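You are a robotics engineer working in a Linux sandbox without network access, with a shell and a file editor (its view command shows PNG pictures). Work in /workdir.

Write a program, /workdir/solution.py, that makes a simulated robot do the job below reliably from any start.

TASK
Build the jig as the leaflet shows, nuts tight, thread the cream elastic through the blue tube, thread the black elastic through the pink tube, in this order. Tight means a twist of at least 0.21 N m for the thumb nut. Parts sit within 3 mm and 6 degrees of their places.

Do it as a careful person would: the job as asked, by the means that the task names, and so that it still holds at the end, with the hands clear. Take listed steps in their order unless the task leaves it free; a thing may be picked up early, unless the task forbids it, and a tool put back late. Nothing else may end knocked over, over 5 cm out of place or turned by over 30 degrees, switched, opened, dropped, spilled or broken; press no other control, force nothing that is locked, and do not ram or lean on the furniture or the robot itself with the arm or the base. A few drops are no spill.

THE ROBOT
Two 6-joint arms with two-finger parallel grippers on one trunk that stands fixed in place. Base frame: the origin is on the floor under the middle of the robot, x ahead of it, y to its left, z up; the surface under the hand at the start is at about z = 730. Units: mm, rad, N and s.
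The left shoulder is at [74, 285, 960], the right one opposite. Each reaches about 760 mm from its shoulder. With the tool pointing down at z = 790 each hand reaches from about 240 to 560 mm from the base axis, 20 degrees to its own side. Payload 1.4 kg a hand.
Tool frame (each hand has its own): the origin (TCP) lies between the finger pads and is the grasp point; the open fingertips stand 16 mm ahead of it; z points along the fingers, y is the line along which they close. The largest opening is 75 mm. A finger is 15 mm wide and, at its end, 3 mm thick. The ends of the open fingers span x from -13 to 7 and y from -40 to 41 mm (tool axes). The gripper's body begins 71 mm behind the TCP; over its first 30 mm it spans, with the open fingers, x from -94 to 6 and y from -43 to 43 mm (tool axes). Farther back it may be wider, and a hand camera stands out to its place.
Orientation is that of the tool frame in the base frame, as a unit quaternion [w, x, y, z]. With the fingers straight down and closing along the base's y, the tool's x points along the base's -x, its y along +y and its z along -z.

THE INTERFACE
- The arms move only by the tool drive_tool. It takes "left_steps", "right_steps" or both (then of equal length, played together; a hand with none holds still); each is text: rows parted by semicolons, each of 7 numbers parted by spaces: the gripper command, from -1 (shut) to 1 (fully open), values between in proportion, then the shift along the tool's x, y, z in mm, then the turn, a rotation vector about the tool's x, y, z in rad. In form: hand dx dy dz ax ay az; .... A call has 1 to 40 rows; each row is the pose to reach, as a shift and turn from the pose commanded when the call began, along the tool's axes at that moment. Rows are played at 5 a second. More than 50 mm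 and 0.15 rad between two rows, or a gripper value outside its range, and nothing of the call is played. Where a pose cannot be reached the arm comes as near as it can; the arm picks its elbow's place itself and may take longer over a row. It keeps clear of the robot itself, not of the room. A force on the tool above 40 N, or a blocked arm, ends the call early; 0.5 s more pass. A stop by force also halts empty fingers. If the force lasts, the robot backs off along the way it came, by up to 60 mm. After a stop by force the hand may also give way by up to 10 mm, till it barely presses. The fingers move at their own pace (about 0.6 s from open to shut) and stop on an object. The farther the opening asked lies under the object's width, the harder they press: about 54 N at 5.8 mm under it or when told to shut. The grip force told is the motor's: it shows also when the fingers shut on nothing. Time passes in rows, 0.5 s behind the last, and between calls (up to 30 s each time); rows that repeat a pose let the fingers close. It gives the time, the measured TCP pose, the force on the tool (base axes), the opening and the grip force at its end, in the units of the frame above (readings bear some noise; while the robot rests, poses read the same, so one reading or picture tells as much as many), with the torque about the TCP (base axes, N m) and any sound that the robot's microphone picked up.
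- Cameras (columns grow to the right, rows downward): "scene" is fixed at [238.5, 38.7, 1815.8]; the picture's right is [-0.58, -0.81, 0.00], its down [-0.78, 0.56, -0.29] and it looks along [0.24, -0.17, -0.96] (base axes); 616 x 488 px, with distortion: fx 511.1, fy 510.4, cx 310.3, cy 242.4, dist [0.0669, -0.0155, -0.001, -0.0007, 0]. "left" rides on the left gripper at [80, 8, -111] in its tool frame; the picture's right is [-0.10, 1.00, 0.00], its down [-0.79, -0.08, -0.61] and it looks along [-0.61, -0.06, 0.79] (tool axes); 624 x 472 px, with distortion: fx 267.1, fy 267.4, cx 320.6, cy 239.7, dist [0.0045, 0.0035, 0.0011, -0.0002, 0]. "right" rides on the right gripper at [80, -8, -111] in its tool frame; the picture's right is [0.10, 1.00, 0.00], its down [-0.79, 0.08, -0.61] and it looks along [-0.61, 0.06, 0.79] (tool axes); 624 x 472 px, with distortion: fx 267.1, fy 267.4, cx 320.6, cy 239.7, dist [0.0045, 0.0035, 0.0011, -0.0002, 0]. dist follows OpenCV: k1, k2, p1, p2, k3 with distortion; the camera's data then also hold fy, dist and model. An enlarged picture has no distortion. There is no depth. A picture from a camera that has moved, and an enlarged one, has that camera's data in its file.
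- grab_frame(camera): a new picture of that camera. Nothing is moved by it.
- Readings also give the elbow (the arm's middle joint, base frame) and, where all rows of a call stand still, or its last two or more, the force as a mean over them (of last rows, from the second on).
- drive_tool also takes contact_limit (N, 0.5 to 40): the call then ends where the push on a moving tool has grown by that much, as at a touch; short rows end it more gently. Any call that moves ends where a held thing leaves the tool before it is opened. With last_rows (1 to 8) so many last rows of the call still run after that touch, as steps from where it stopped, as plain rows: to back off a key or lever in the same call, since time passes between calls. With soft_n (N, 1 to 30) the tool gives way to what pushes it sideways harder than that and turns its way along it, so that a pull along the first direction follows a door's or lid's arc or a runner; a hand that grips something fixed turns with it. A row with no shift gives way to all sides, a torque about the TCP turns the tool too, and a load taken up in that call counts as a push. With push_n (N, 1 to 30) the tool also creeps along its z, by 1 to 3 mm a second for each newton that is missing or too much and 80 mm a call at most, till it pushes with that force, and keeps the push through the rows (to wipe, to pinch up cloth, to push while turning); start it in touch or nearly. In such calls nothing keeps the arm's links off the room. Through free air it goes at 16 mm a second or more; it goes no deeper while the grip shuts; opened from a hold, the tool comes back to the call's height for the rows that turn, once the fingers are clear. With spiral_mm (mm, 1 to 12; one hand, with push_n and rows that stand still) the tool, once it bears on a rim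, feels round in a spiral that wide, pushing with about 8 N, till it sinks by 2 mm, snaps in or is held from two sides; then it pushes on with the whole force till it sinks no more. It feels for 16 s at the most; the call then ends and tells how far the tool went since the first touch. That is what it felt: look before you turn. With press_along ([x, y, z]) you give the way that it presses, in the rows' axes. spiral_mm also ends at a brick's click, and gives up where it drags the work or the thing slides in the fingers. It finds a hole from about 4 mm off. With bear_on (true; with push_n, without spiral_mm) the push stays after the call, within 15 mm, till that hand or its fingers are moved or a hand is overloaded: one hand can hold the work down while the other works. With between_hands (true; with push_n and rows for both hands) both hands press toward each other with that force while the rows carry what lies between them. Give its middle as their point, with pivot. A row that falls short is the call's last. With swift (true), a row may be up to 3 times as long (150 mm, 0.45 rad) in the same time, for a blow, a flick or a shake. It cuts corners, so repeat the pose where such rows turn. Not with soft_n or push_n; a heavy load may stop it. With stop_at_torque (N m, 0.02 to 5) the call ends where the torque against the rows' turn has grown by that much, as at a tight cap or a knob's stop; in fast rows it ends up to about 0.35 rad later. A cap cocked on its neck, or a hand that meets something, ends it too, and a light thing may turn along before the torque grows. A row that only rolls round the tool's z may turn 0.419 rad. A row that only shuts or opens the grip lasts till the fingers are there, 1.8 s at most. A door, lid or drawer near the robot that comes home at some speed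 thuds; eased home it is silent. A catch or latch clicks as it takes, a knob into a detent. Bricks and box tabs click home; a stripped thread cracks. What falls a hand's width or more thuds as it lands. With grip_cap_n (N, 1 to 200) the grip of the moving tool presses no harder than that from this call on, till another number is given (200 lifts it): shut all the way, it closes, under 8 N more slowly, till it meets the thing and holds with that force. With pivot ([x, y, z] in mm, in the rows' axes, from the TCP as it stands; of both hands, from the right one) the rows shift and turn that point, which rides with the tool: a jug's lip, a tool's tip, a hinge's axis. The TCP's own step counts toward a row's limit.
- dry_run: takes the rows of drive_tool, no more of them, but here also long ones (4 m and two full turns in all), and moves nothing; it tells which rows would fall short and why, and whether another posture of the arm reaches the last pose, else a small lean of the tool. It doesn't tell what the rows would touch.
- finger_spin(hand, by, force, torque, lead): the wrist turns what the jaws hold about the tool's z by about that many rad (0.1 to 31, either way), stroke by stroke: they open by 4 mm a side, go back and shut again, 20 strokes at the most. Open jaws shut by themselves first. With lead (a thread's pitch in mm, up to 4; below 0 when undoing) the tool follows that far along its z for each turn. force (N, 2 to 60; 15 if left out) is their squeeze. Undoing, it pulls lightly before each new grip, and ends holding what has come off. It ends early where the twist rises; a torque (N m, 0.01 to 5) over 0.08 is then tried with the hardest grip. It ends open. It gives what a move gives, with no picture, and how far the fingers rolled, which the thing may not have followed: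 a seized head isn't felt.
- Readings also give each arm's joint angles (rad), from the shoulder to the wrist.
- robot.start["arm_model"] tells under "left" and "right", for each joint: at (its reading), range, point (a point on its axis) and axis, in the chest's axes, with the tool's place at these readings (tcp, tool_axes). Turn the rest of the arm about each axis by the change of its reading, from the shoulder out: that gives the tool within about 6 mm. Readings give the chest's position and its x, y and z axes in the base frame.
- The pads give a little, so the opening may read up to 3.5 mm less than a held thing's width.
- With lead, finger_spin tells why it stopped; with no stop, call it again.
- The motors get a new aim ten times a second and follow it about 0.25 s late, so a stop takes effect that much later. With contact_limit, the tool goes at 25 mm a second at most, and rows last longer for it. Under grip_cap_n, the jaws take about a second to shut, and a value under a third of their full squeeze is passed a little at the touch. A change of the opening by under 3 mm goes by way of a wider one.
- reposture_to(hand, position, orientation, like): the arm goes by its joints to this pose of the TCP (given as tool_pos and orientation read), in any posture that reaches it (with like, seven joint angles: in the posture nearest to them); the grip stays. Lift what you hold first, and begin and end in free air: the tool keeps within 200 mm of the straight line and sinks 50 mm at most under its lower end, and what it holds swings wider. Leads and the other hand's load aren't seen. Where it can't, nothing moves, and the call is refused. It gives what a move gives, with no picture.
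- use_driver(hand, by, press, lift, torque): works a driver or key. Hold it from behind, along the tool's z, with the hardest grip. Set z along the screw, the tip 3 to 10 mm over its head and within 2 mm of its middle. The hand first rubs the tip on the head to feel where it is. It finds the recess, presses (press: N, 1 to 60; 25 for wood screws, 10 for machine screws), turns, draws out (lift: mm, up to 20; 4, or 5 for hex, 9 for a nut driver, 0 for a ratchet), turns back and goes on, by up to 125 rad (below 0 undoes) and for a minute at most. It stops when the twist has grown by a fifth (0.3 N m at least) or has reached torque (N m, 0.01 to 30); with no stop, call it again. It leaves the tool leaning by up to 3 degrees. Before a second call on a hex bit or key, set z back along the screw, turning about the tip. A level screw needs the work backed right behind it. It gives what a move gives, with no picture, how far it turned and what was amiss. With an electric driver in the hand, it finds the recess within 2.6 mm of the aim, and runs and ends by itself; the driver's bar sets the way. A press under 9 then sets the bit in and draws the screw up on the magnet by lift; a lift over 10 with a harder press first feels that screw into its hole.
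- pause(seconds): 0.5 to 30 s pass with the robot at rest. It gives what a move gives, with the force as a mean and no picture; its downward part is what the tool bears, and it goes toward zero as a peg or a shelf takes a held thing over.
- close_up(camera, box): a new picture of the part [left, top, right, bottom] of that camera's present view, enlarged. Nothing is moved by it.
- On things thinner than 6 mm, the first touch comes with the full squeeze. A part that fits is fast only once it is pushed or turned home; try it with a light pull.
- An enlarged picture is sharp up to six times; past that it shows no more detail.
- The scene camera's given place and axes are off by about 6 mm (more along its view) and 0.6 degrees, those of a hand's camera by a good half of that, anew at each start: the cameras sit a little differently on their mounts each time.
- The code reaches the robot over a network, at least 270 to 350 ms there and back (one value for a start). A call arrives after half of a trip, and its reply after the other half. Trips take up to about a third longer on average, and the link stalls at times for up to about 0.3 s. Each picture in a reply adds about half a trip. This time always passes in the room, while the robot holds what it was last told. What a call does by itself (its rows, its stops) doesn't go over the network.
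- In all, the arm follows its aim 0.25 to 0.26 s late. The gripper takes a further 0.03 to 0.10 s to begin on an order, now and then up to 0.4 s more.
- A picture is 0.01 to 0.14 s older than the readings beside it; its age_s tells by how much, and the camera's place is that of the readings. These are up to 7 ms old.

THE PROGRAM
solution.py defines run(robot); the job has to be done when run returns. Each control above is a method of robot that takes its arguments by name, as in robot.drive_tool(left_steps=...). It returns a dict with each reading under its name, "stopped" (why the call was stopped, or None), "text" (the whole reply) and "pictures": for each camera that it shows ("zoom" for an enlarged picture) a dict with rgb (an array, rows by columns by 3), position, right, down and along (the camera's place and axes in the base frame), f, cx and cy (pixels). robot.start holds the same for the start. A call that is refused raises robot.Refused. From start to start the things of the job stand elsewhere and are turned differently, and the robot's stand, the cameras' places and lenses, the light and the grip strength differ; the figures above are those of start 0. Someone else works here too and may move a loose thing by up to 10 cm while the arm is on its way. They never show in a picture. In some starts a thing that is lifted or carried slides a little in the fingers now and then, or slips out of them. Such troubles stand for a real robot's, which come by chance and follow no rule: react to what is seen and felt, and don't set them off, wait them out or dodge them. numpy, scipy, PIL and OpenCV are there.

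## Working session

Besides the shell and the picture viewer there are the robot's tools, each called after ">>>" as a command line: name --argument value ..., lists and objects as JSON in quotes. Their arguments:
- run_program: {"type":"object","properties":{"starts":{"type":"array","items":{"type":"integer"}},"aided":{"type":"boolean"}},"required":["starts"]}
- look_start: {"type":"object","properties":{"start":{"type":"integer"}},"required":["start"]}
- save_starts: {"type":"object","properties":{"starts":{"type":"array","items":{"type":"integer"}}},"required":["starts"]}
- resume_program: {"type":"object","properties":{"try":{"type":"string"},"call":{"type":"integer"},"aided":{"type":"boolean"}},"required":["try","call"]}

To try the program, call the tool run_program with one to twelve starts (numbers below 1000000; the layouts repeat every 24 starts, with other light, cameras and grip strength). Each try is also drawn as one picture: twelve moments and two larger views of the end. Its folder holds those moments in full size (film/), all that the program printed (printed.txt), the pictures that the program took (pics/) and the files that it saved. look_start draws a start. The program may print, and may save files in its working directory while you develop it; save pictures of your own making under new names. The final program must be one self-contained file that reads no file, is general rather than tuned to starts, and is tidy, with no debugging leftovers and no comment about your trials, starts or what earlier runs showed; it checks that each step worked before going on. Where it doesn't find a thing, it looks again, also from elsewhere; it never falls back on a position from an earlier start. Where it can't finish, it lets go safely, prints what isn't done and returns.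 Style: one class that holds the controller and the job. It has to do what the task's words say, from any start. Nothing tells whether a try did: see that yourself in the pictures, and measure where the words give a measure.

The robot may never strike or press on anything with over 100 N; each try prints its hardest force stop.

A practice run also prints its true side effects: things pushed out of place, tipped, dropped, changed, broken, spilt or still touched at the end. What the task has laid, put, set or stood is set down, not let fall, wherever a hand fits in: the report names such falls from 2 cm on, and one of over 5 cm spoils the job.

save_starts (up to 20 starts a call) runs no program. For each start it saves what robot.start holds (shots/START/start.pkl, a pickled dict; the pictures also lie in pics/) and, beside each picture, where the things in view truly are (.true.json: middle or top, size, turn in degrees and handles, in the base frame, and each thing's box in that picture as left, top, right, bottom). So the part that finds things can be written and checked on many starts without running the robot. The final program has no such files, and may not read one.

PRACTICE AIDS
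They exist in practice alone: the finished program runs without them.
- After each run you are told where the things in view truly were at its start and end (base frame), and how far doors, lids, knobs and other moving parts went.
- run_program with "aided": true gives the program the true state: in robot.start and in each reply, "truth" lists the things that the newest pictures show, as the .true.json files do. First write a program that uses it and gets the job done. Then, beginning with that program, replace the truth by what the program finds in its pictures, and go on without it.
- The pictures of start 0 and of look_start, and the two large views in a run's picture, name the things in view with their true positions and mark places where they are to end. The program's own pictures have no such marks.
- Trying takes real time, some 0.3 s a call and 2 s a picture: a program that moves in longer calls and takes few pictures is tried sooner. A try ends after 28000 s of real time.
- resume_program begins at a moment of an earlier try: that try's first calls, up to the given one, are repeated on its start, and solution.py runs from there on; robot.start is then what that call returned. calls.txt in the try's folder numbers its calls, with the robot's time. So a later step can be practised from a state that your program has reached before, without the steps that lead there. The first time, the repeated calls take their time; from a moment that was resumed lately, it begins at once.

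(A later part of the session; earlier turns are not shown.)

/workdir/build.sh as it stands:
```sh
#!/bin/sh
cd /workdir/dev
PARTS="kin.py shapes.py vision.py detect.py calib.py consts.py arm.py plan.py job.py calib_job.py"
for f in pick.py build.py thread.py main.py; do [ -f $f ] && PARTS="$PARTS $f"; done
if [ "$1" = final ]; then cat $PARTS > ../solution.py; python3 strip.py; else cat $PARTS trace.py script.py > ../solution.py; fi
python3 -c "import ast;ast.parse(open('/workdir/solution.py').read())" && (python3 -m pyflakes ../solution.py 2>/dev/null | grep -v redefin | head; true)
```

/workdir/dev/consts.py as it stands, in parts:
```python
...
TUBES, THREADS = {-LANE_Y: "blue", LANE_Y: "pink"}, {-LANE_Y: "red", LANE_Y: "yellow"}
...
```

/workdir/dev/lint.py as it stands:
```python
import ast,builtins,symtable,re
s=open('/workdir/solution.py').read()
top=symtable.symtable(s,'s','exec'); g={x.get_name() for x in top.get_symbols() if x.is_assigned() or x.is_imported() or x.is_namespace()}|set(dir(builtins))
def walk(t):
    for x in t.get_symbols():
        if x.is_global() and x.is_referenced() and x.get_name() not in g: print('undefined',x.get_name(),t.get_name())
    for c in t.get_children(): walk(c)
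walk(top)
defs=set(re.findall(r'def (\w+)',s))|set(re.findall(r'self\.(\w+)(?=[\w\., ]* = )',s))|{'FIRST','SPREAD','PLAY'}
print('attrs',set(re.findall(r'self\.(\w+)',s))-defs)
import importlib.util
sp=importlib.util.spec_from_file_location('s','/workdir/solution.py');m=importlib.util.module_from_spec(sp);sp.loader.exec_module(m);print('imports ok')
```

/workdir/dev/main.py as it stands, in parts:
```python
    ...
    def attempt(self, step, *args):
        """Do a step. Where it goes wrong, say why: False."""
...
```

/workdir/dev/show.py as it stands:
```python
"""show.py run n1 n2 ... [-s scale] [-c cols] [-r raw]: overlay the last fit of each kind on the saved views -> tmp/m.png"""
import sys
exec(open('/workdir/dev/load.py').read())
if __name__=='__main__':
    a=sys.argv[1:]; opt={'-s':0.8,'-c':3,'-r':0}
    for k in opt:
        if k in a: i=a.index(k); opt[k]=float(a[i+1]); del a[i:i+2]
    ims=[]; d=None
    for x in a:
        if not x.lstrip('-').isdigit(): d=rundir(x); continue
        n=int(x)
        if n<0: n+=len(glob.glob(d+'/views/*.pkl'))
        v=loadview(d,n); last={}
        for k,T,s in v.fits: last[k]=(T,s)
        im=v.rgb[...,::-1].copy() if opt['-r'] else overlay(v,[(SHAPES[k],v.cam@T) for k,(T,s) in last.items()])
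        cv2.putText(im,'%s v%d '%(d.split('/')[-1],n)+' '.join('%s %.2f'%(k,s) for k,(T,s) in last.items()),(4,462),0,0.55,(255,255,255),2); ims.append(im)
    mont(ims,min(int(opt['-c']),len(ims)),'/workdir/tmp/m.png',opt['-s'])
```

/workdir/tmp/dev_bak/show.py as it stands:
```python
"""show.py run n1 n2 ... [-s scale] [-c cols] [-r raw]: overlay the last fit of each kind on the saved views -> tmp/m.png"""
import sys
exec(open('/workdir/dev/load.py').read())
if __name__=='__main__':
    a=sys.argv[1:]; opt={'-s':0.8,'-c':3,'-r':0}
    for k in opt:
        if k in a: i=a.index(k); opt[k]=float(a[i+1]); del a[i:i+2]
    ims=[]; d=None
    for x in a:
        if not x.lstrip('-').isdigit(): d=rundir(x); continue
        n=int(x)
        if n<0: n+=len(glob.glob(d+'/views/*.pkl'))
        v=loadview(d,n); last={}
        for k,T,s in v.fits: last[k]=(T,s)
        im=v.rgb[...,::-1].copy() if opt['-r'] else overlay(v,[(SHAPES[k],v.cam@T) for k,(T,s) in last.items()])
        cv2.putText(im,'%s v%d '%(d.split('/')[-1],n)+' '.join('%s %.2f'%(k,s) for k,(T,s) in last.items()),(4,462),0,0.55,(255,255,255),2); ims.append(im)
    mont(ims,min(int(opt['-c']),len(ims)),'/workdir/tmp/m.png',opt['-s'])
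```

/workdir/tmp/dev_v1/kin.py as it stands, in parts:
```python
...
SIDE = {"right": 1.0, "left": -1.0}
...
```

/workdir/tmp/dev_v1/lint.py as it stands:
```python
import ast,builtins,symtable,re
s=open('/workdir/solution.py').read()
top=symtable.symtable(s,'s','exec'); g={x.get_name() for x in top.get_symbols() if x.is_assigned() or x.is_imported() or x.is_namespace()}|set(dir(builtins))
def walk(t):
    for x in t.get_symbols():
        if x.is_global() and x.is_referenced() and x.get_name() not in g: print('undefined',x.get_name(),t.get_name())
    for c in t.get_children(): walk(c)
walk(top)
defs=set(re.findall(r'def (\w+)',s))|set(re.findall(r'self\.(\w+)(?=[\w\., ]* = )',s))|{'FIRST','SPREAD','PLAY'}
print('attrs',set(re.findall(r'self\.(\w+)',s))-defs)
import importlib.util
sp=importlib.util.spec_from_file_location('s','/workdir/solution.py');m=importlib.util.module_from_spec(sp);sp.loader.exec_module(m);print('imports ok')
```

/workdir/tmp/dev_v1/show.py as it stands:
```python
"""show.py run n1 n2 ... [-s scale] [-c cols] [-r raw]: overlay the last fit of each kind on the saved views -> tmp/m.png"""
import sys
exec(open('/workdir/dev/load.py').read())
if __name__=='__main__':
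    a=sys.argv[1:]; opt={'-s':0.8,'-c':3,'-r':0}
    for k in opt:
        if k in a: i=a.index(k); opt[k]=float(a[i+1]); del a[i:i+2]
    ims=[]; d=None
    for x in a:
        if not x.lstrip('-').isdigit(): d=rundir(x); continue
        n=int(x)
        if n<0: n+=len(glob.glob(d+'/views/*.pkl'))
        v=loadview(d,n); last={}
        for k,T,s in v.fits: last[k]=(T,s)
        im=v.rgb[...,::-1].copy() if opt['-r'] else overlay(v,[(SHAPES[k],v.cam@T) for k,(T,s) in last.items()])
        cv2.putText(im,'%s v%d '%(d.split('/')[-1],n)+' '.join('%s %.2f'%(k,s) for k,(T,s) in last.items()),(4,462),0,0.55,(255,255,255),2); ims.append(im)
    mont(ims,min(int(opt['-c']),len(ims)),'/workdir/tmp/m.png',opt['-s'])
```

```bash
cd /workdir; sed -n '1,3p;199,202p' runs/037_start63/calls.txt | cut -c1-120; grep CHECKPOINT runs/037_start63/log.txt | sed -n 8,10p; cp dev/script.py dev/script_full.py
cat >> dev/script.py <<'E'


RESUME = "037_start63/state_200.pkl"


def script(job, resumed):
    for y in TUBES:
        for _ in range(2):
            if job.attempt(job.thread, y): break
            for hand in SIDE: job.attempt(job.free_hand, hand)
        else: break
E
./build.sh; python3 dev/lint.py
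```

```text
1 0.2 s grab_frame
2 2.0 s drive_tool
3 5.1 s drive_tool
199 426.1 s drive_tool
200 426.4 s close_up
201 430.7 s drive_tool
202 434.5 s drive_tool
 370.5 #168   CHECKPOINT slide_pipe 168 MB 210
 426.1 #200   CHECKPOINT fit_bar 200 MB 210
 599.1 #281   CHECKPOINT fit_bar 281 MB 210
attrs set()
imports ok
```

>>> resume_program --try "037_start63" --call 200 --aided true

```text
start 63: the program ran to its end; ended at 848 s after 209 calls; force stops 0; side effects: none; picture: runs/038_start63/film.png
truly, at the start (base frame, mm): jig base middle [493.0, 392.0, 782.0], turned -24.0 degrees; bunched blue tube middle [521.0, 223.0, 754.0], turned -97.0 degrees; guide pipe middle [679.0, 132.0, 774.0], turned -159.0 degrees; clamp bar middle [771.0, 339.0, 736.0], turned -151.0 degrees; bunched pink tube middle [435.0, 153.0, 754.0], turned -162.0 degrees; guide pipe middle [513.0, -20.0, 774.0], turned 16.0 degrees; clamp bar middle [590.0, 137.0, 736.0], turned -52.0 degrees; thumb nut middle [352.0, 325.0, 738.0], turned -25.0 degrees; thumb nut middle [658.0, -15.0, 738.0], turned -92.0 degrees; cream elastic middle [100.0, 535.0, 732.0]; blue tube top [521.0, 223.0, 754.0], turned -97.0 degrees; black elastic middle [176.0, 556.0, 732.0]; pink tube top [435.0, 153.0, 754.0], turned -162.0 degrees; kettle switch middle [308.0, -503.0, 898.0], turned to 0.0 degrees (shut 0.0, open 14.0); kettle middle [394.0, -554.0, 974.0], turned -135.0 degrees; kettle base middle [416.0, -532.0, 871.0], turned -135.0 degrees
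truly, at the end (base frame, mm): jig base middle [419.0, 277.0, 782.0], turned -65.0 degrees; bunched blue tube middle [379.0, 257.0, 788.0], turned 25.0 degrees; guide pipe middle [460.0, 295.0, 788.0], turned -155.0 degrees; clamp bar middle [771.0, 339.0, 736.0], turned -151.0 degrees; bunched pink tube middle [460.0, 295.0, 787.0], turned 25.0 degrees; guide pipe middle [378.0, 257.0, 788.0], turned -155.0 degrees; clamp bar middle [433.0, 246.0, 806.0], turned -65.0 degrees; thumb nut middle [333.0, 167.0, 738.0], turned -94.0 degrees; thumb nut middle [658.0, -15.0, 738.0], turned -92.0 degrees; cream elastic middle [100.0, 535.0, 732.0]; blue tube top [379.0, 257.0, 788.0], turned 25.0 degrees; black elastic middle [176.0, 556.0, 732.0]; pink tube top [460.0, 295.0, 787.0], turned 25.0 degrees; bodkin middle [186.0, 428.0, 743.0], turned -42.0 degrees; bodkin middle [255.0, 510.0, 732.0], turned -13.0 degrees; kettle middle [394.0, -554.0, 974.0], turned -135.0 degrees
truly, parts that move: kettle switch turns from 0 (shut) to 14 (open) degrees: 0 at the start, 0 to 0 on the way, 0 at the end
```

```bash
cd /workdir; awk '/take_bodkin/{f=1} f' runs/038_start63/log.txt | grep -v "^ *[0-9.]* #[0-9]*  *\(settle\|fingers\) " | cut -c1-210 | head -90; grep -n "^[a-zA-Z]" runs/038_start63/log.txt
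```

```text
 470.1 #18    take_bodkin red -0.62
 470.1 #18     spot_bodkin left red bodkins
 470.1 #18      scan left bodkins 0 0
 471.8 #19       travel left [127.2 566.7 950.0|z -0.05 -0.19 -0.98] off [ 0.8  0.8 -0.4] 0.5deg F [-0.2 -3.3 -1.5] w 0.20 -> None cpu 0.0
 471.8 #20       look left v8 zoom 1.0 cpu 0.1
 474.9 #21       travel left [279.0 466.3 995.0|z -0.04 -0.03 -1.00] off [ 1.7 -1.2  4.4] 1.4deg F [ 1.   0.4 -1.6] w 0.20 -> None cpu 0.0
 474.9 #22       look left v9 zoom 1.0 cpu 0.1
 477.9 #23       travel left [334.8 311.2 935.0|z -0.25 -0.01 -0.97] off [-0.3 -2.5 -1.8] 0.5deg F [ 0.4 -0.3  0.7] w 0.20 -> None cpu 0.0
 477.9 #24       look left v10 zoom 1.0 cpu 0.0
 477.9 #24      scan -> (v8,v9,v10)
 477.9 #24      map_table (v8,v9,v10) bodkins
 477.9 #24     spot_bodkin -> red@194,421
 477.9 #24     measure_bodkin left red@194,421
 477.9 #24      viewpoint left [194.1 421.4 735. ] 230 -2.29 0.70
 482.0 #25       travel left [216.3 376.7 843.1|z 0.03 0.55 -0.83] off [0.5 0.1 1.4] 0.8deg F [ 1.4 -1.1  0.1] w 0.20 -> None cpu 0.1
 482.0 #26      look left v11 zoom 2.1 cpu 0.0
 482.0 #26      bodkin [226.8 414.6 733.5|z -0.05 0.65 0.76] [-85.8  37.5] misfit 0.09 slimmer 5.93
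 482.0 #26      viewpoint left [226.8 414.6 733.5] 230 -3.07 1.35
 486.9 #27       travel left [270.0 410.9 844.3|z -0.09 -0.00 -1.00] off [-0.8  1.6 -2.7] 0.6deg F [ 0.6 -0.3  1.7] w 0.20 -> None cpu 0.2
 486.9 #28      look left v12 zoom 2.3 cpu 0.0
 486.9 #28      bodkin [229.6 425.3 720.2|z -0.05 0.64 0.77] [-82.3  36.8] misfit 36.30 slimmer 9.75
 486.9 #28     spot_bodkin left red bodkins
 486.9 #28      scan left bodkins 0 0
 491.2 #29       travel left [127.2 566.7 950.0|z -0.05 -0.19 -0.98] off [-1.4 -2.   0.9] 0.5deg F [ 0.  -3.4 -0.6] w 0.20 -> None cpu 0.1
 491.2 #30       look left v13 zoom 1.0 cpu 0.0
 494.4 #31       travel left [279.0 466.3 995.0|z -0.04 -0.03 -1.00] off [ 2.1 -1.2  2.8] 0.5deg F [ 0.3  0.1 -1. ] w 0.20 -> None cpu 0.0
 494.4 #32       look left v14 zoom 1.0 cpu 0.0
 497.3 #33       travel left [334.8 311.2 935.0|z -0.25 -0.01 -0.97] off [-0.6 -0.8 -0.3] 0.5deg F [0.5 0.1 0.5] w 0.20 -> None cpu 0.0
 497.3 #34       look left v15 zoom 1.0 cpu 0.0
 497.3 #34      scan -> (v13,v14,v15)
 497.3 #34      map_table (v13,v14,v15) bodkins
 497.3 #34     spot_bodkin -> red@193,423
 497.3 #34     measure_bodkin left red@193,423
 497.3 #34      viewpoint left [193.4 422.6 735. ] 230 -2.29 0.70
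 501.3 #35       travel left [215.9 378.0 843.1|z 0.02 0.55 -0.83] off [-0.3  0.1  1.4] 1.0deg F [ 2.  -0.2 -0.2] w 0.20 -> None cpu 0.1
 501.3 #36      look left v16 zoom 2.1 cpu 0.0
 501.3 #36      bodkin [226.7 414.7 733.5|z -0.04 0.65 0.76] [-86.1  37.6] misfit 0.09 slimmer 5.77
 501.3 #36      viewpoint left [226.7 414.7 733.5] 230 -3.07 1.35
 506.2 #37       travel left [270.0 410.9 844.3|z -0.09 -0.00 -1.00] off [-0.8  0.7 -1.3] 0.6deg F [-0.3 -0.5 -0.3] w 0.20 -> None cpu 0.2
 506.2 #38      look left v17 zoom 2.3 cpu 0.0
 506.2 #38      bodkin [229.7 425.4 720.3|z -0.04 0.64 0.77] [-82.4  36.8] misfit 36.11 slimmer 9.59
 506.2 #38     spot_bodkin left red bodkins
 506.2 #38      scan left bodkins 0 0
 510.5 #39       travel left [127.2 566.7 950.0|z -0.05 -0.19 -0.98] off [-2.1  0.3  2.4] 0.4deg F [-0.7 -3.   0.7] w 0.20 -> None cpu 0.1
 510.5 #40       look left v18 zoom 1.0 cpu 0.0
 513.6 #41       travel left [279.0 466.3 995.0|z -0.04 -0.03 -1.00] off [ 1.6 -2.8  2.6] 1.0deg F [ 0.2  1.  -0.4] w 0.20 -> None cpu 0.0
 513.6 #42       look left v19 zoom 1.0 cpu 0.0
 516.5 #43       travel left [334.8 311.2 935.0|z -0.25 -0.01 -0.97] off [-0.2 -0.1 -2.3] 0.3deg F [-0.1 -0.4  0.9] w 0.20 -> None cpu 0.0
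 516.5 #44       look left v20 zoom 1.0 cpu 0.0
 516.5 #44      scan -> (v18,v19,v20)
 516.5 #44      map_table (v18,v19,v20) bodkins
 516.5 #44     spot_bodkin -> red@195,421
 516.5 #44     measure_bodkin left red@195,421
 516.5 #44      viewpoint left [194.9 421.  735. ] 230 -2.29 0.70
 520.5 #45       travel left [216.9 376.2 843.1|z 0.03 0.55 -0.83] off [ 2.  -1.   2.3] 0.8deg F [1.1 0.5 0. ] w 0.20 -> None cpu 0.0
 520.5 #46      look left v21 zoom 2.1 cpu 0.0
 520.5 #46      bodkin [224.4 416.3 733.2|z -0.08 0.63 0.77] [-82.5  36.7] misfit 0.09 slimmer 5.77
 520.5 #46      viewpoint left [224.4 416.3 733.2] 230 -3.01 1.35
 525.5 #47       travel left [267.6 413.1 844.1|z -0.09 -0.00 -1.00] off [-0.4  0.2 -4. ] 0.9deg F [0.1 0.2 0.5] w 0.20 -> None cpu 0.2
 525.5 #48      look left v22 zoom 2.3 cpu 0.0
 525.5 #48      bodkin [227.2 427.2 719.7|z -0.08 0.62 0.78] [-78.5  35.7] misfit 37.88 slimmer 6.32
 525.5 #48     spot_bodkin left red bodkins
 525.5 #48      scan left bodkins 0 0
 529.8 #49       travel left [127.2 566.7 950.0|z -0.05 -0.19 -0.98] off [-1.5  0.9  2. ] 0.8deg F [-0.9 -2.4 -1. ] w 0.20 -> None cpu 0.1
 529.8 #50       look left v23 zoom 1.0 cpu 0.0
 532.9 #51       travel left [279.0 466.3 995.0|z -0.04 -0.03 -1.00] off [ 1.1 -2.8  2.8] 1.2deg F [ 1.   1.1 -0.3] w 0.20 -> None cpu 0.0
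 532.9 #52       look left v24 zoom 1.0 cpu 0.0
 535.9 #53       travel left [334.8 311.2 935.0|z -0.25 -0.01 -0.97] off [-0.6 -0.1 -0.1] 0.4deg F [ 0.  -0.3  0.2] w 0.20 -> None cpu 0.0
 535.9 #54       look left v25 zoom 1.0 cpu 0.0
 535.9 #54      scan -> (v23,v24,v25)
 535.9 #54      map_table (v23,v24,v25) bodkins
 535.9 #54     spot_bodkin -> red@195,421
 535.9 #54     measure_bodkin left red@195,421
 535.9 #54      viewpoint left [195.2 420.9 735. ] 230 -2.29 0.70
 540.0 #55       travel left [217.1 376.1 843.1|z 0.03 0.55 -0.83] off [ 0.1 -0.9  0.2] 0.8deg F [ 0.9 -0.4  0.1] w 0.20 -> None cpu 0.0
 540.0 #56      look left v26 zoom 2.1 cpu 0.0
 540.0 #56      bodkin [226.9 414.6 733.5|z -0.04 0.65 0.76] [-86.1  37.4] misfit 0.09 slimmer 5.68
 540.0 #56      viewpoint left [226.9 414.6 733.5] 230 -3.07 1.35
 544.9 #57       travel left [270.1 410.9 844.4|z -0.09 -0.00 -1.00] off [-2.5  0.3 -3.3] 0.9deg F [0.3 0.  0. ] w 0.20 -> None cpu 0.1
 544.9 #58      look left v27 zoom 2.3 cpu 0.0
 544.9 #58      bodkin [229.6 425.7 720.2|z -0.04 0.64 0.77] [-82.2  36.6] misfit 36.30 slimmer 9.41
 544.9 #58     spot_bodkin left red bodkins
 544.9 #58      scan left bodkins 0 0
 549.2 #59       travel left [127.2 566.7 950.0|z -0.05 -0.19 -0.98] off [1.1 0.9 2.8] 0.3deg F [-1.  -2.4  0.3] w 0.20 -> None cpu 0.1
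 549.2 #60       look left v28 zoom 1.0 cpu 0.0
 552.3 #61       travel left [279.0 466.3 995.0|z -0.04 -0.03 -1.00] off [2.6 0.1 3.5] 1.1deg F [ 0.6  0.1 -0.7] w 0.20 -> None cpu 0.0
 552.3 #62       look left v29 zoom 1.0 cpu 0.0
 555.2 #63       travel left [334.8 311.2 935.0|z -0.25 -0.01 -0.97] off [ 0.7 -1.6 -1.2] 0.5deg F [0.7 0.2 0.1] w 0.20 -> None cpu 0.0
 555.2 #64       look left v30 zoom 1.0 cpu 0.0
 555.2 #64      scan -> (v28,v29,v30)
236:the cream elastic's bodkin couldn't be taken up
436:the cream elastic's bodkin couldn't be taken up
```

```bash
cd /workdir; python3 dev/show.py r038_start63 8 9 10 11 12 -r 2 -s .8; sed -n 176,260p dev/detect.py
```

```text
def find_streak(view, kind, region, depths):
    """The longest narrow patch of a bodkin's colour in the region: its ends' pixels, the slimmer end first,
    and how much slimmer (mm) that is. None where there is none."""
    scale = view.f / np.mean(depths)
    mask = ((view.colour(kind) > 0.5) & (view.own == 0)).astype(np.uint8)
    mask = cv2.morphologyEx(mask, cv2.MORPH_CLOSE, np.ones((3, 3), np.uint8))
    disc = cv2.getStructuringElement(cv2.MORPH_ELLIPSE, (int(17 * view.f / np.min(depths)) | 1,) * 2)
    mask &= region & ~cv2.dilate(cv2.morphologyEx(mask, cv2.MORPH_OPEN, disc), np.ones((5, 5), np.uint8)).astype(bool)
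    count, label, stats, _ = cv2.connectedComponentsWithStats(mask)
    patches = [np.argwhere(label == i)[:, ::-1] / scale for i in range(1, count) if stats[i, 4] > 6 * scale ** 2 + 3]
    narrow = [p for p in patches
              if len(p) > 50 * scale ** 2 and 0.6 < np.sqrt(np.linalg.eigvalsh(np.cov(p.T))[0]) < 4.5]
    if not narrow:
        return None
    points = max(narrow, key=len)
    for _ in range(2):
        middle, axes = points.mean(0), np.linalg.eigh(np.cov(points.T))[1]
        span = np.ptp((points - middle) @ axes[:, 1]) / 2
        points = np.vstack([p for p in patches if np.abs((p - middle) @ axes[:, 0]).mean() < 4.5
                            and np.abs((p - middle) @ axes[:, 1]).min() < span + 20])
    across, along = ((points - middle) @ axes).T
    ends = np.array([along.min(), along.max()])
    widths = [np.ptp(across[np.abs(along - end) < 5]) for end in ends]
    pixels = scale * (middle + ends[:, None] * axes[:, 1])
    return pixels[np.argsort(widths)], abs(widths[0] - widths[1])


def fit_bodkin(sightings, guess, spread, pivot=0.0, others=(), doubt=0.3, ends=2):
    """The bodkin's pose from its streaks, given as view and end pixels, and its misfit (mm).

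    spread bounds the shift (mm) and the pitch and yaw (rad) about the point pivot on its length,
    doubt the error of each camera's place. Of the tip and the rear, only the first ends count as
    free to be seen; an end that runs out of sight tells only the streak's line.
    """
    tips = np.array([[74.0, 0, 0], [-75.0, 0, 0]])
    spread = np.r_[spread, [doubt] * 3 * len(sightings)]

    def placed(d):
        return guess @ pose(rz(d[4]) @ ry(d[3]), d[:3] + [pivot, 0, 0]) @ pose(None, [-pivot, 0, 0])

    rules = []
    for i, (view, pixels) in enumerate(sightings):
        drawn = view.project(apply(guess, tips))
        pixels = pixels if (pixels[0] - pixels[1]) @ (drawn[0] - drawn[1]) > 0 else pixels[::-1]
        eye, rays = view.cam[:3, 3], [unit(r) for r in view.rays(pixels)]
        normal = unit(np.cross(*rays))
        for k, (tip, ray, end) in enumerate(zip(tips, rays, pixels)):
            spot = np.linalg.lstsq(np.column_stack([guess[:3, 0], -ray]), eye - guess[:3, 3], rcond=None)[0][0]
            rules.append(([np.clip(spot, -75, 75), 0, 0], i, normal / 0.6))
            beyond = apply(guess, [[spot + np.sign(tip[0]) * 5, 0, 0]])
            hidden = any(s.hides(apply(inv(T), beyond), apply(inv(T), eye), -3)[0] for s, T in others)
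            if k < ends and view.open_at(end + 6 * unit(end - pixels[1 - k])) and not hidden:
                rules.append((tip, i, np.cross(normal, ray)))

    def misfit(d):
        T, eyes = placed(d), [view.cam[:3, 3] for view, _ in sightings] + d[5:].reshape(-1, 3)
        return np.r_[[(apply(T, point) - eyes[i]) @ weight for point, i, weight in rules], d / spread]

    found = least_squares(misfit, np.zeros(len(spread)), loss="soft_l1", f_scale=2.0, x_scale=spread)
    return placed(found.x), 0.6 * np.abs(found.fun[:len(rules)]).max()


def strand_across(view, kind, end, radii, droop=0.0):
    """How clearly, least first, that bodkin's elastic crosses each of the half rings ahead of the pose end."""
    clear = []
    for r in radii:
        uv = view.project(apply(end, [r * (heading(a) - droop * UP) for a in np.arange(-1.35, 1.35, 0.5 / r)]))
        profile, seen = view.at(view.log, uv) * (1 if kind == "red" else -1), view.open_at(uv)
        before, after = (np.maximum(profile[7:-7] - beside, 0) for beside in (profile[:-14], profile[14:]))
        clear.append(np.sqrt(np.max((before * after).sum(1) * seen[:-14] * seen[14:], initial=0)))
    return sorted(clear)


def tip_ahead(view, kind, T, streak):
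    """Evidence that the bodkin's tip is at T's +x end: the tip is slimmer, and the elastic leaves the other end."""
    pixels, slimmer = streak
    drawn = view.project(apply(T, [[75, 0, 0], [-75, 0, 0]]))
    signs = (1, -1) if (pixels[0] - pixels[1]) @ (drawn[0] - drawn[1]) > 0 else (-1, 1)
    evidence, shown = 0.0, 0
    for pixel, sign in zip(pixels, signs):
        end = pose(T[:3, :3] @ rz(np.pi * (sign < 0)), view.on_level(pixel, apply(T, [75 * sign, 0, 0])[2]))
        if view.open_at(view.project(apply(end, [[0, 0, 0], [8, 0, 0]]))).all():
            evidence += sign * (2 - 4 * ramp(strand_across(view, kind, end, (8, 11, 14))[1], 0.1, 0.6))
            shown += 1
    return evidence + (shown == 2) * signs[0] * min(slimmer, 4) * unit(view.cam[:3, 3] - T[:3, 3])[2]
```

View /workdir/tmp/m.png

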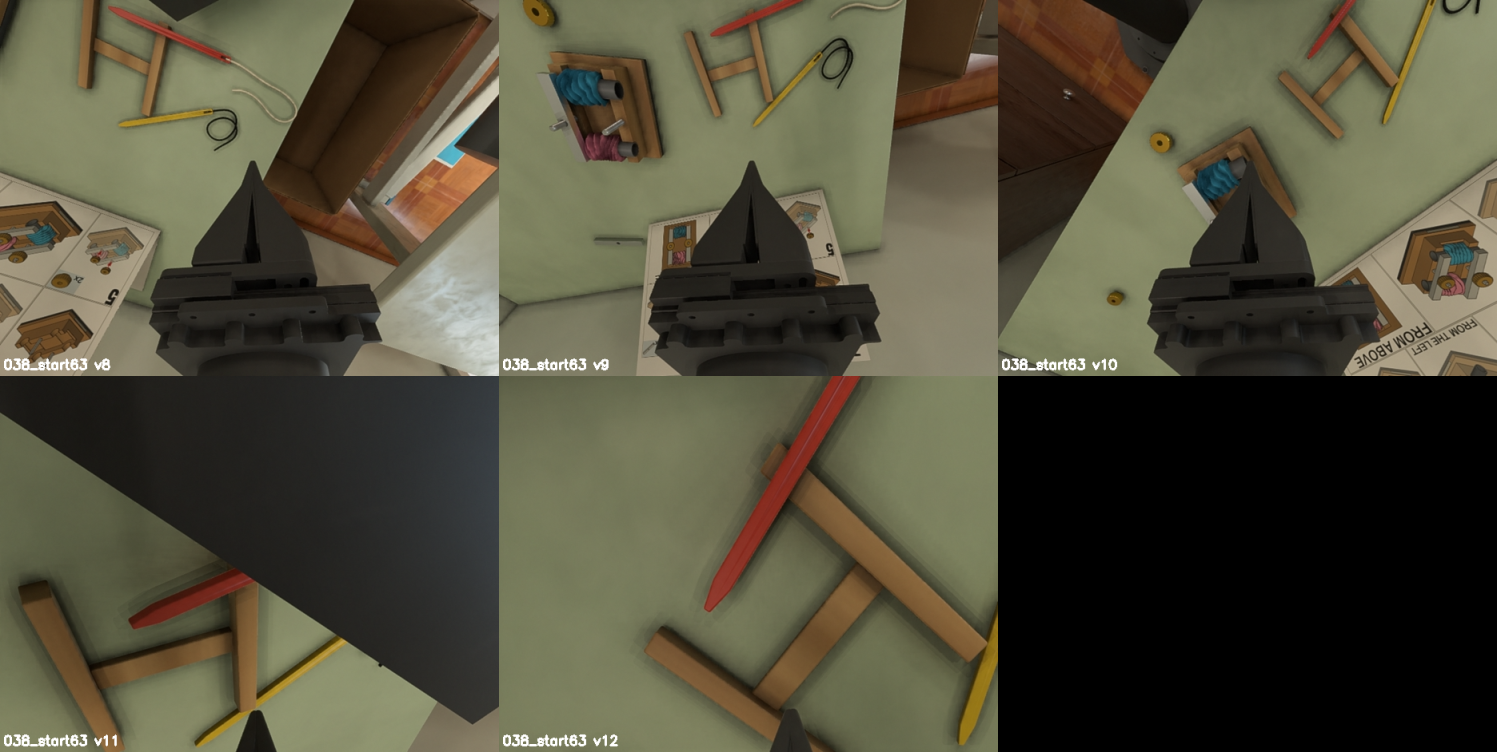

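```bash
cd /workdir; wc -l dev/*.py; cat build.sh
```

```text
    65 dev/arm.py
    12 dev/at.py
    81 dev/basic.py
   396 dev/build.py
    83 dev/calib.py
   171 dev/calib_job.py
    14 dev/calls.py
    34 dev/consts.py
     9 dev/crop.py
   260 dev/detect.py
    22 dev/e1.py
    31 dev/e2.py
    32 dev/e3.py
    34 dev/e4.py
    31 dev/e5.py
    37 dev/e6.py
     4 dev/ed.py
    19 dev/evaldet.py
    21 dev/final.py
   310 dev/job.py
   144 dev/kin.py
    12 dev/lint.py
    33 dev/load.py
    59 dev/main.py
     9 dev/mont.py
    26 dev/off.py
   453 dev/pick.py
     6 dev/pics.py
    67 dev/plan.py
    54 dev/script.py
    43 dev/script_full.py
     6 dev/script_main.py
   218 dev/shapes.py
    17 dev/show.py
     9 dev/strip.py
    14 dev/sum.py
   342 dev/thread.py
   159 dev/trace.py
   291 dev/vision.py
  3628 total
#!/bin/sh
cd /workdir/dev
PARTS="kin.py shapes.py vision.py detect.py calib.py consts.py arm.py plan.py job.py calib_job.py"
for f in pick.py build.py thread.py main.py; do [ -f $f ] && PARTS="$PARTS $f"; done
if [ "$1" = final ]; then cat $PARTS > ../solution.py; python3 strip.py; else cat $PARTS trace.py script.py > ../solution.py; fi
python3 -c "import ast;ast.parse(open('/workdir/solution.py').read())" && (python3 -m pyflakes ../solution.py 2>/dev/null | grep -v redefin | head; true)
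```

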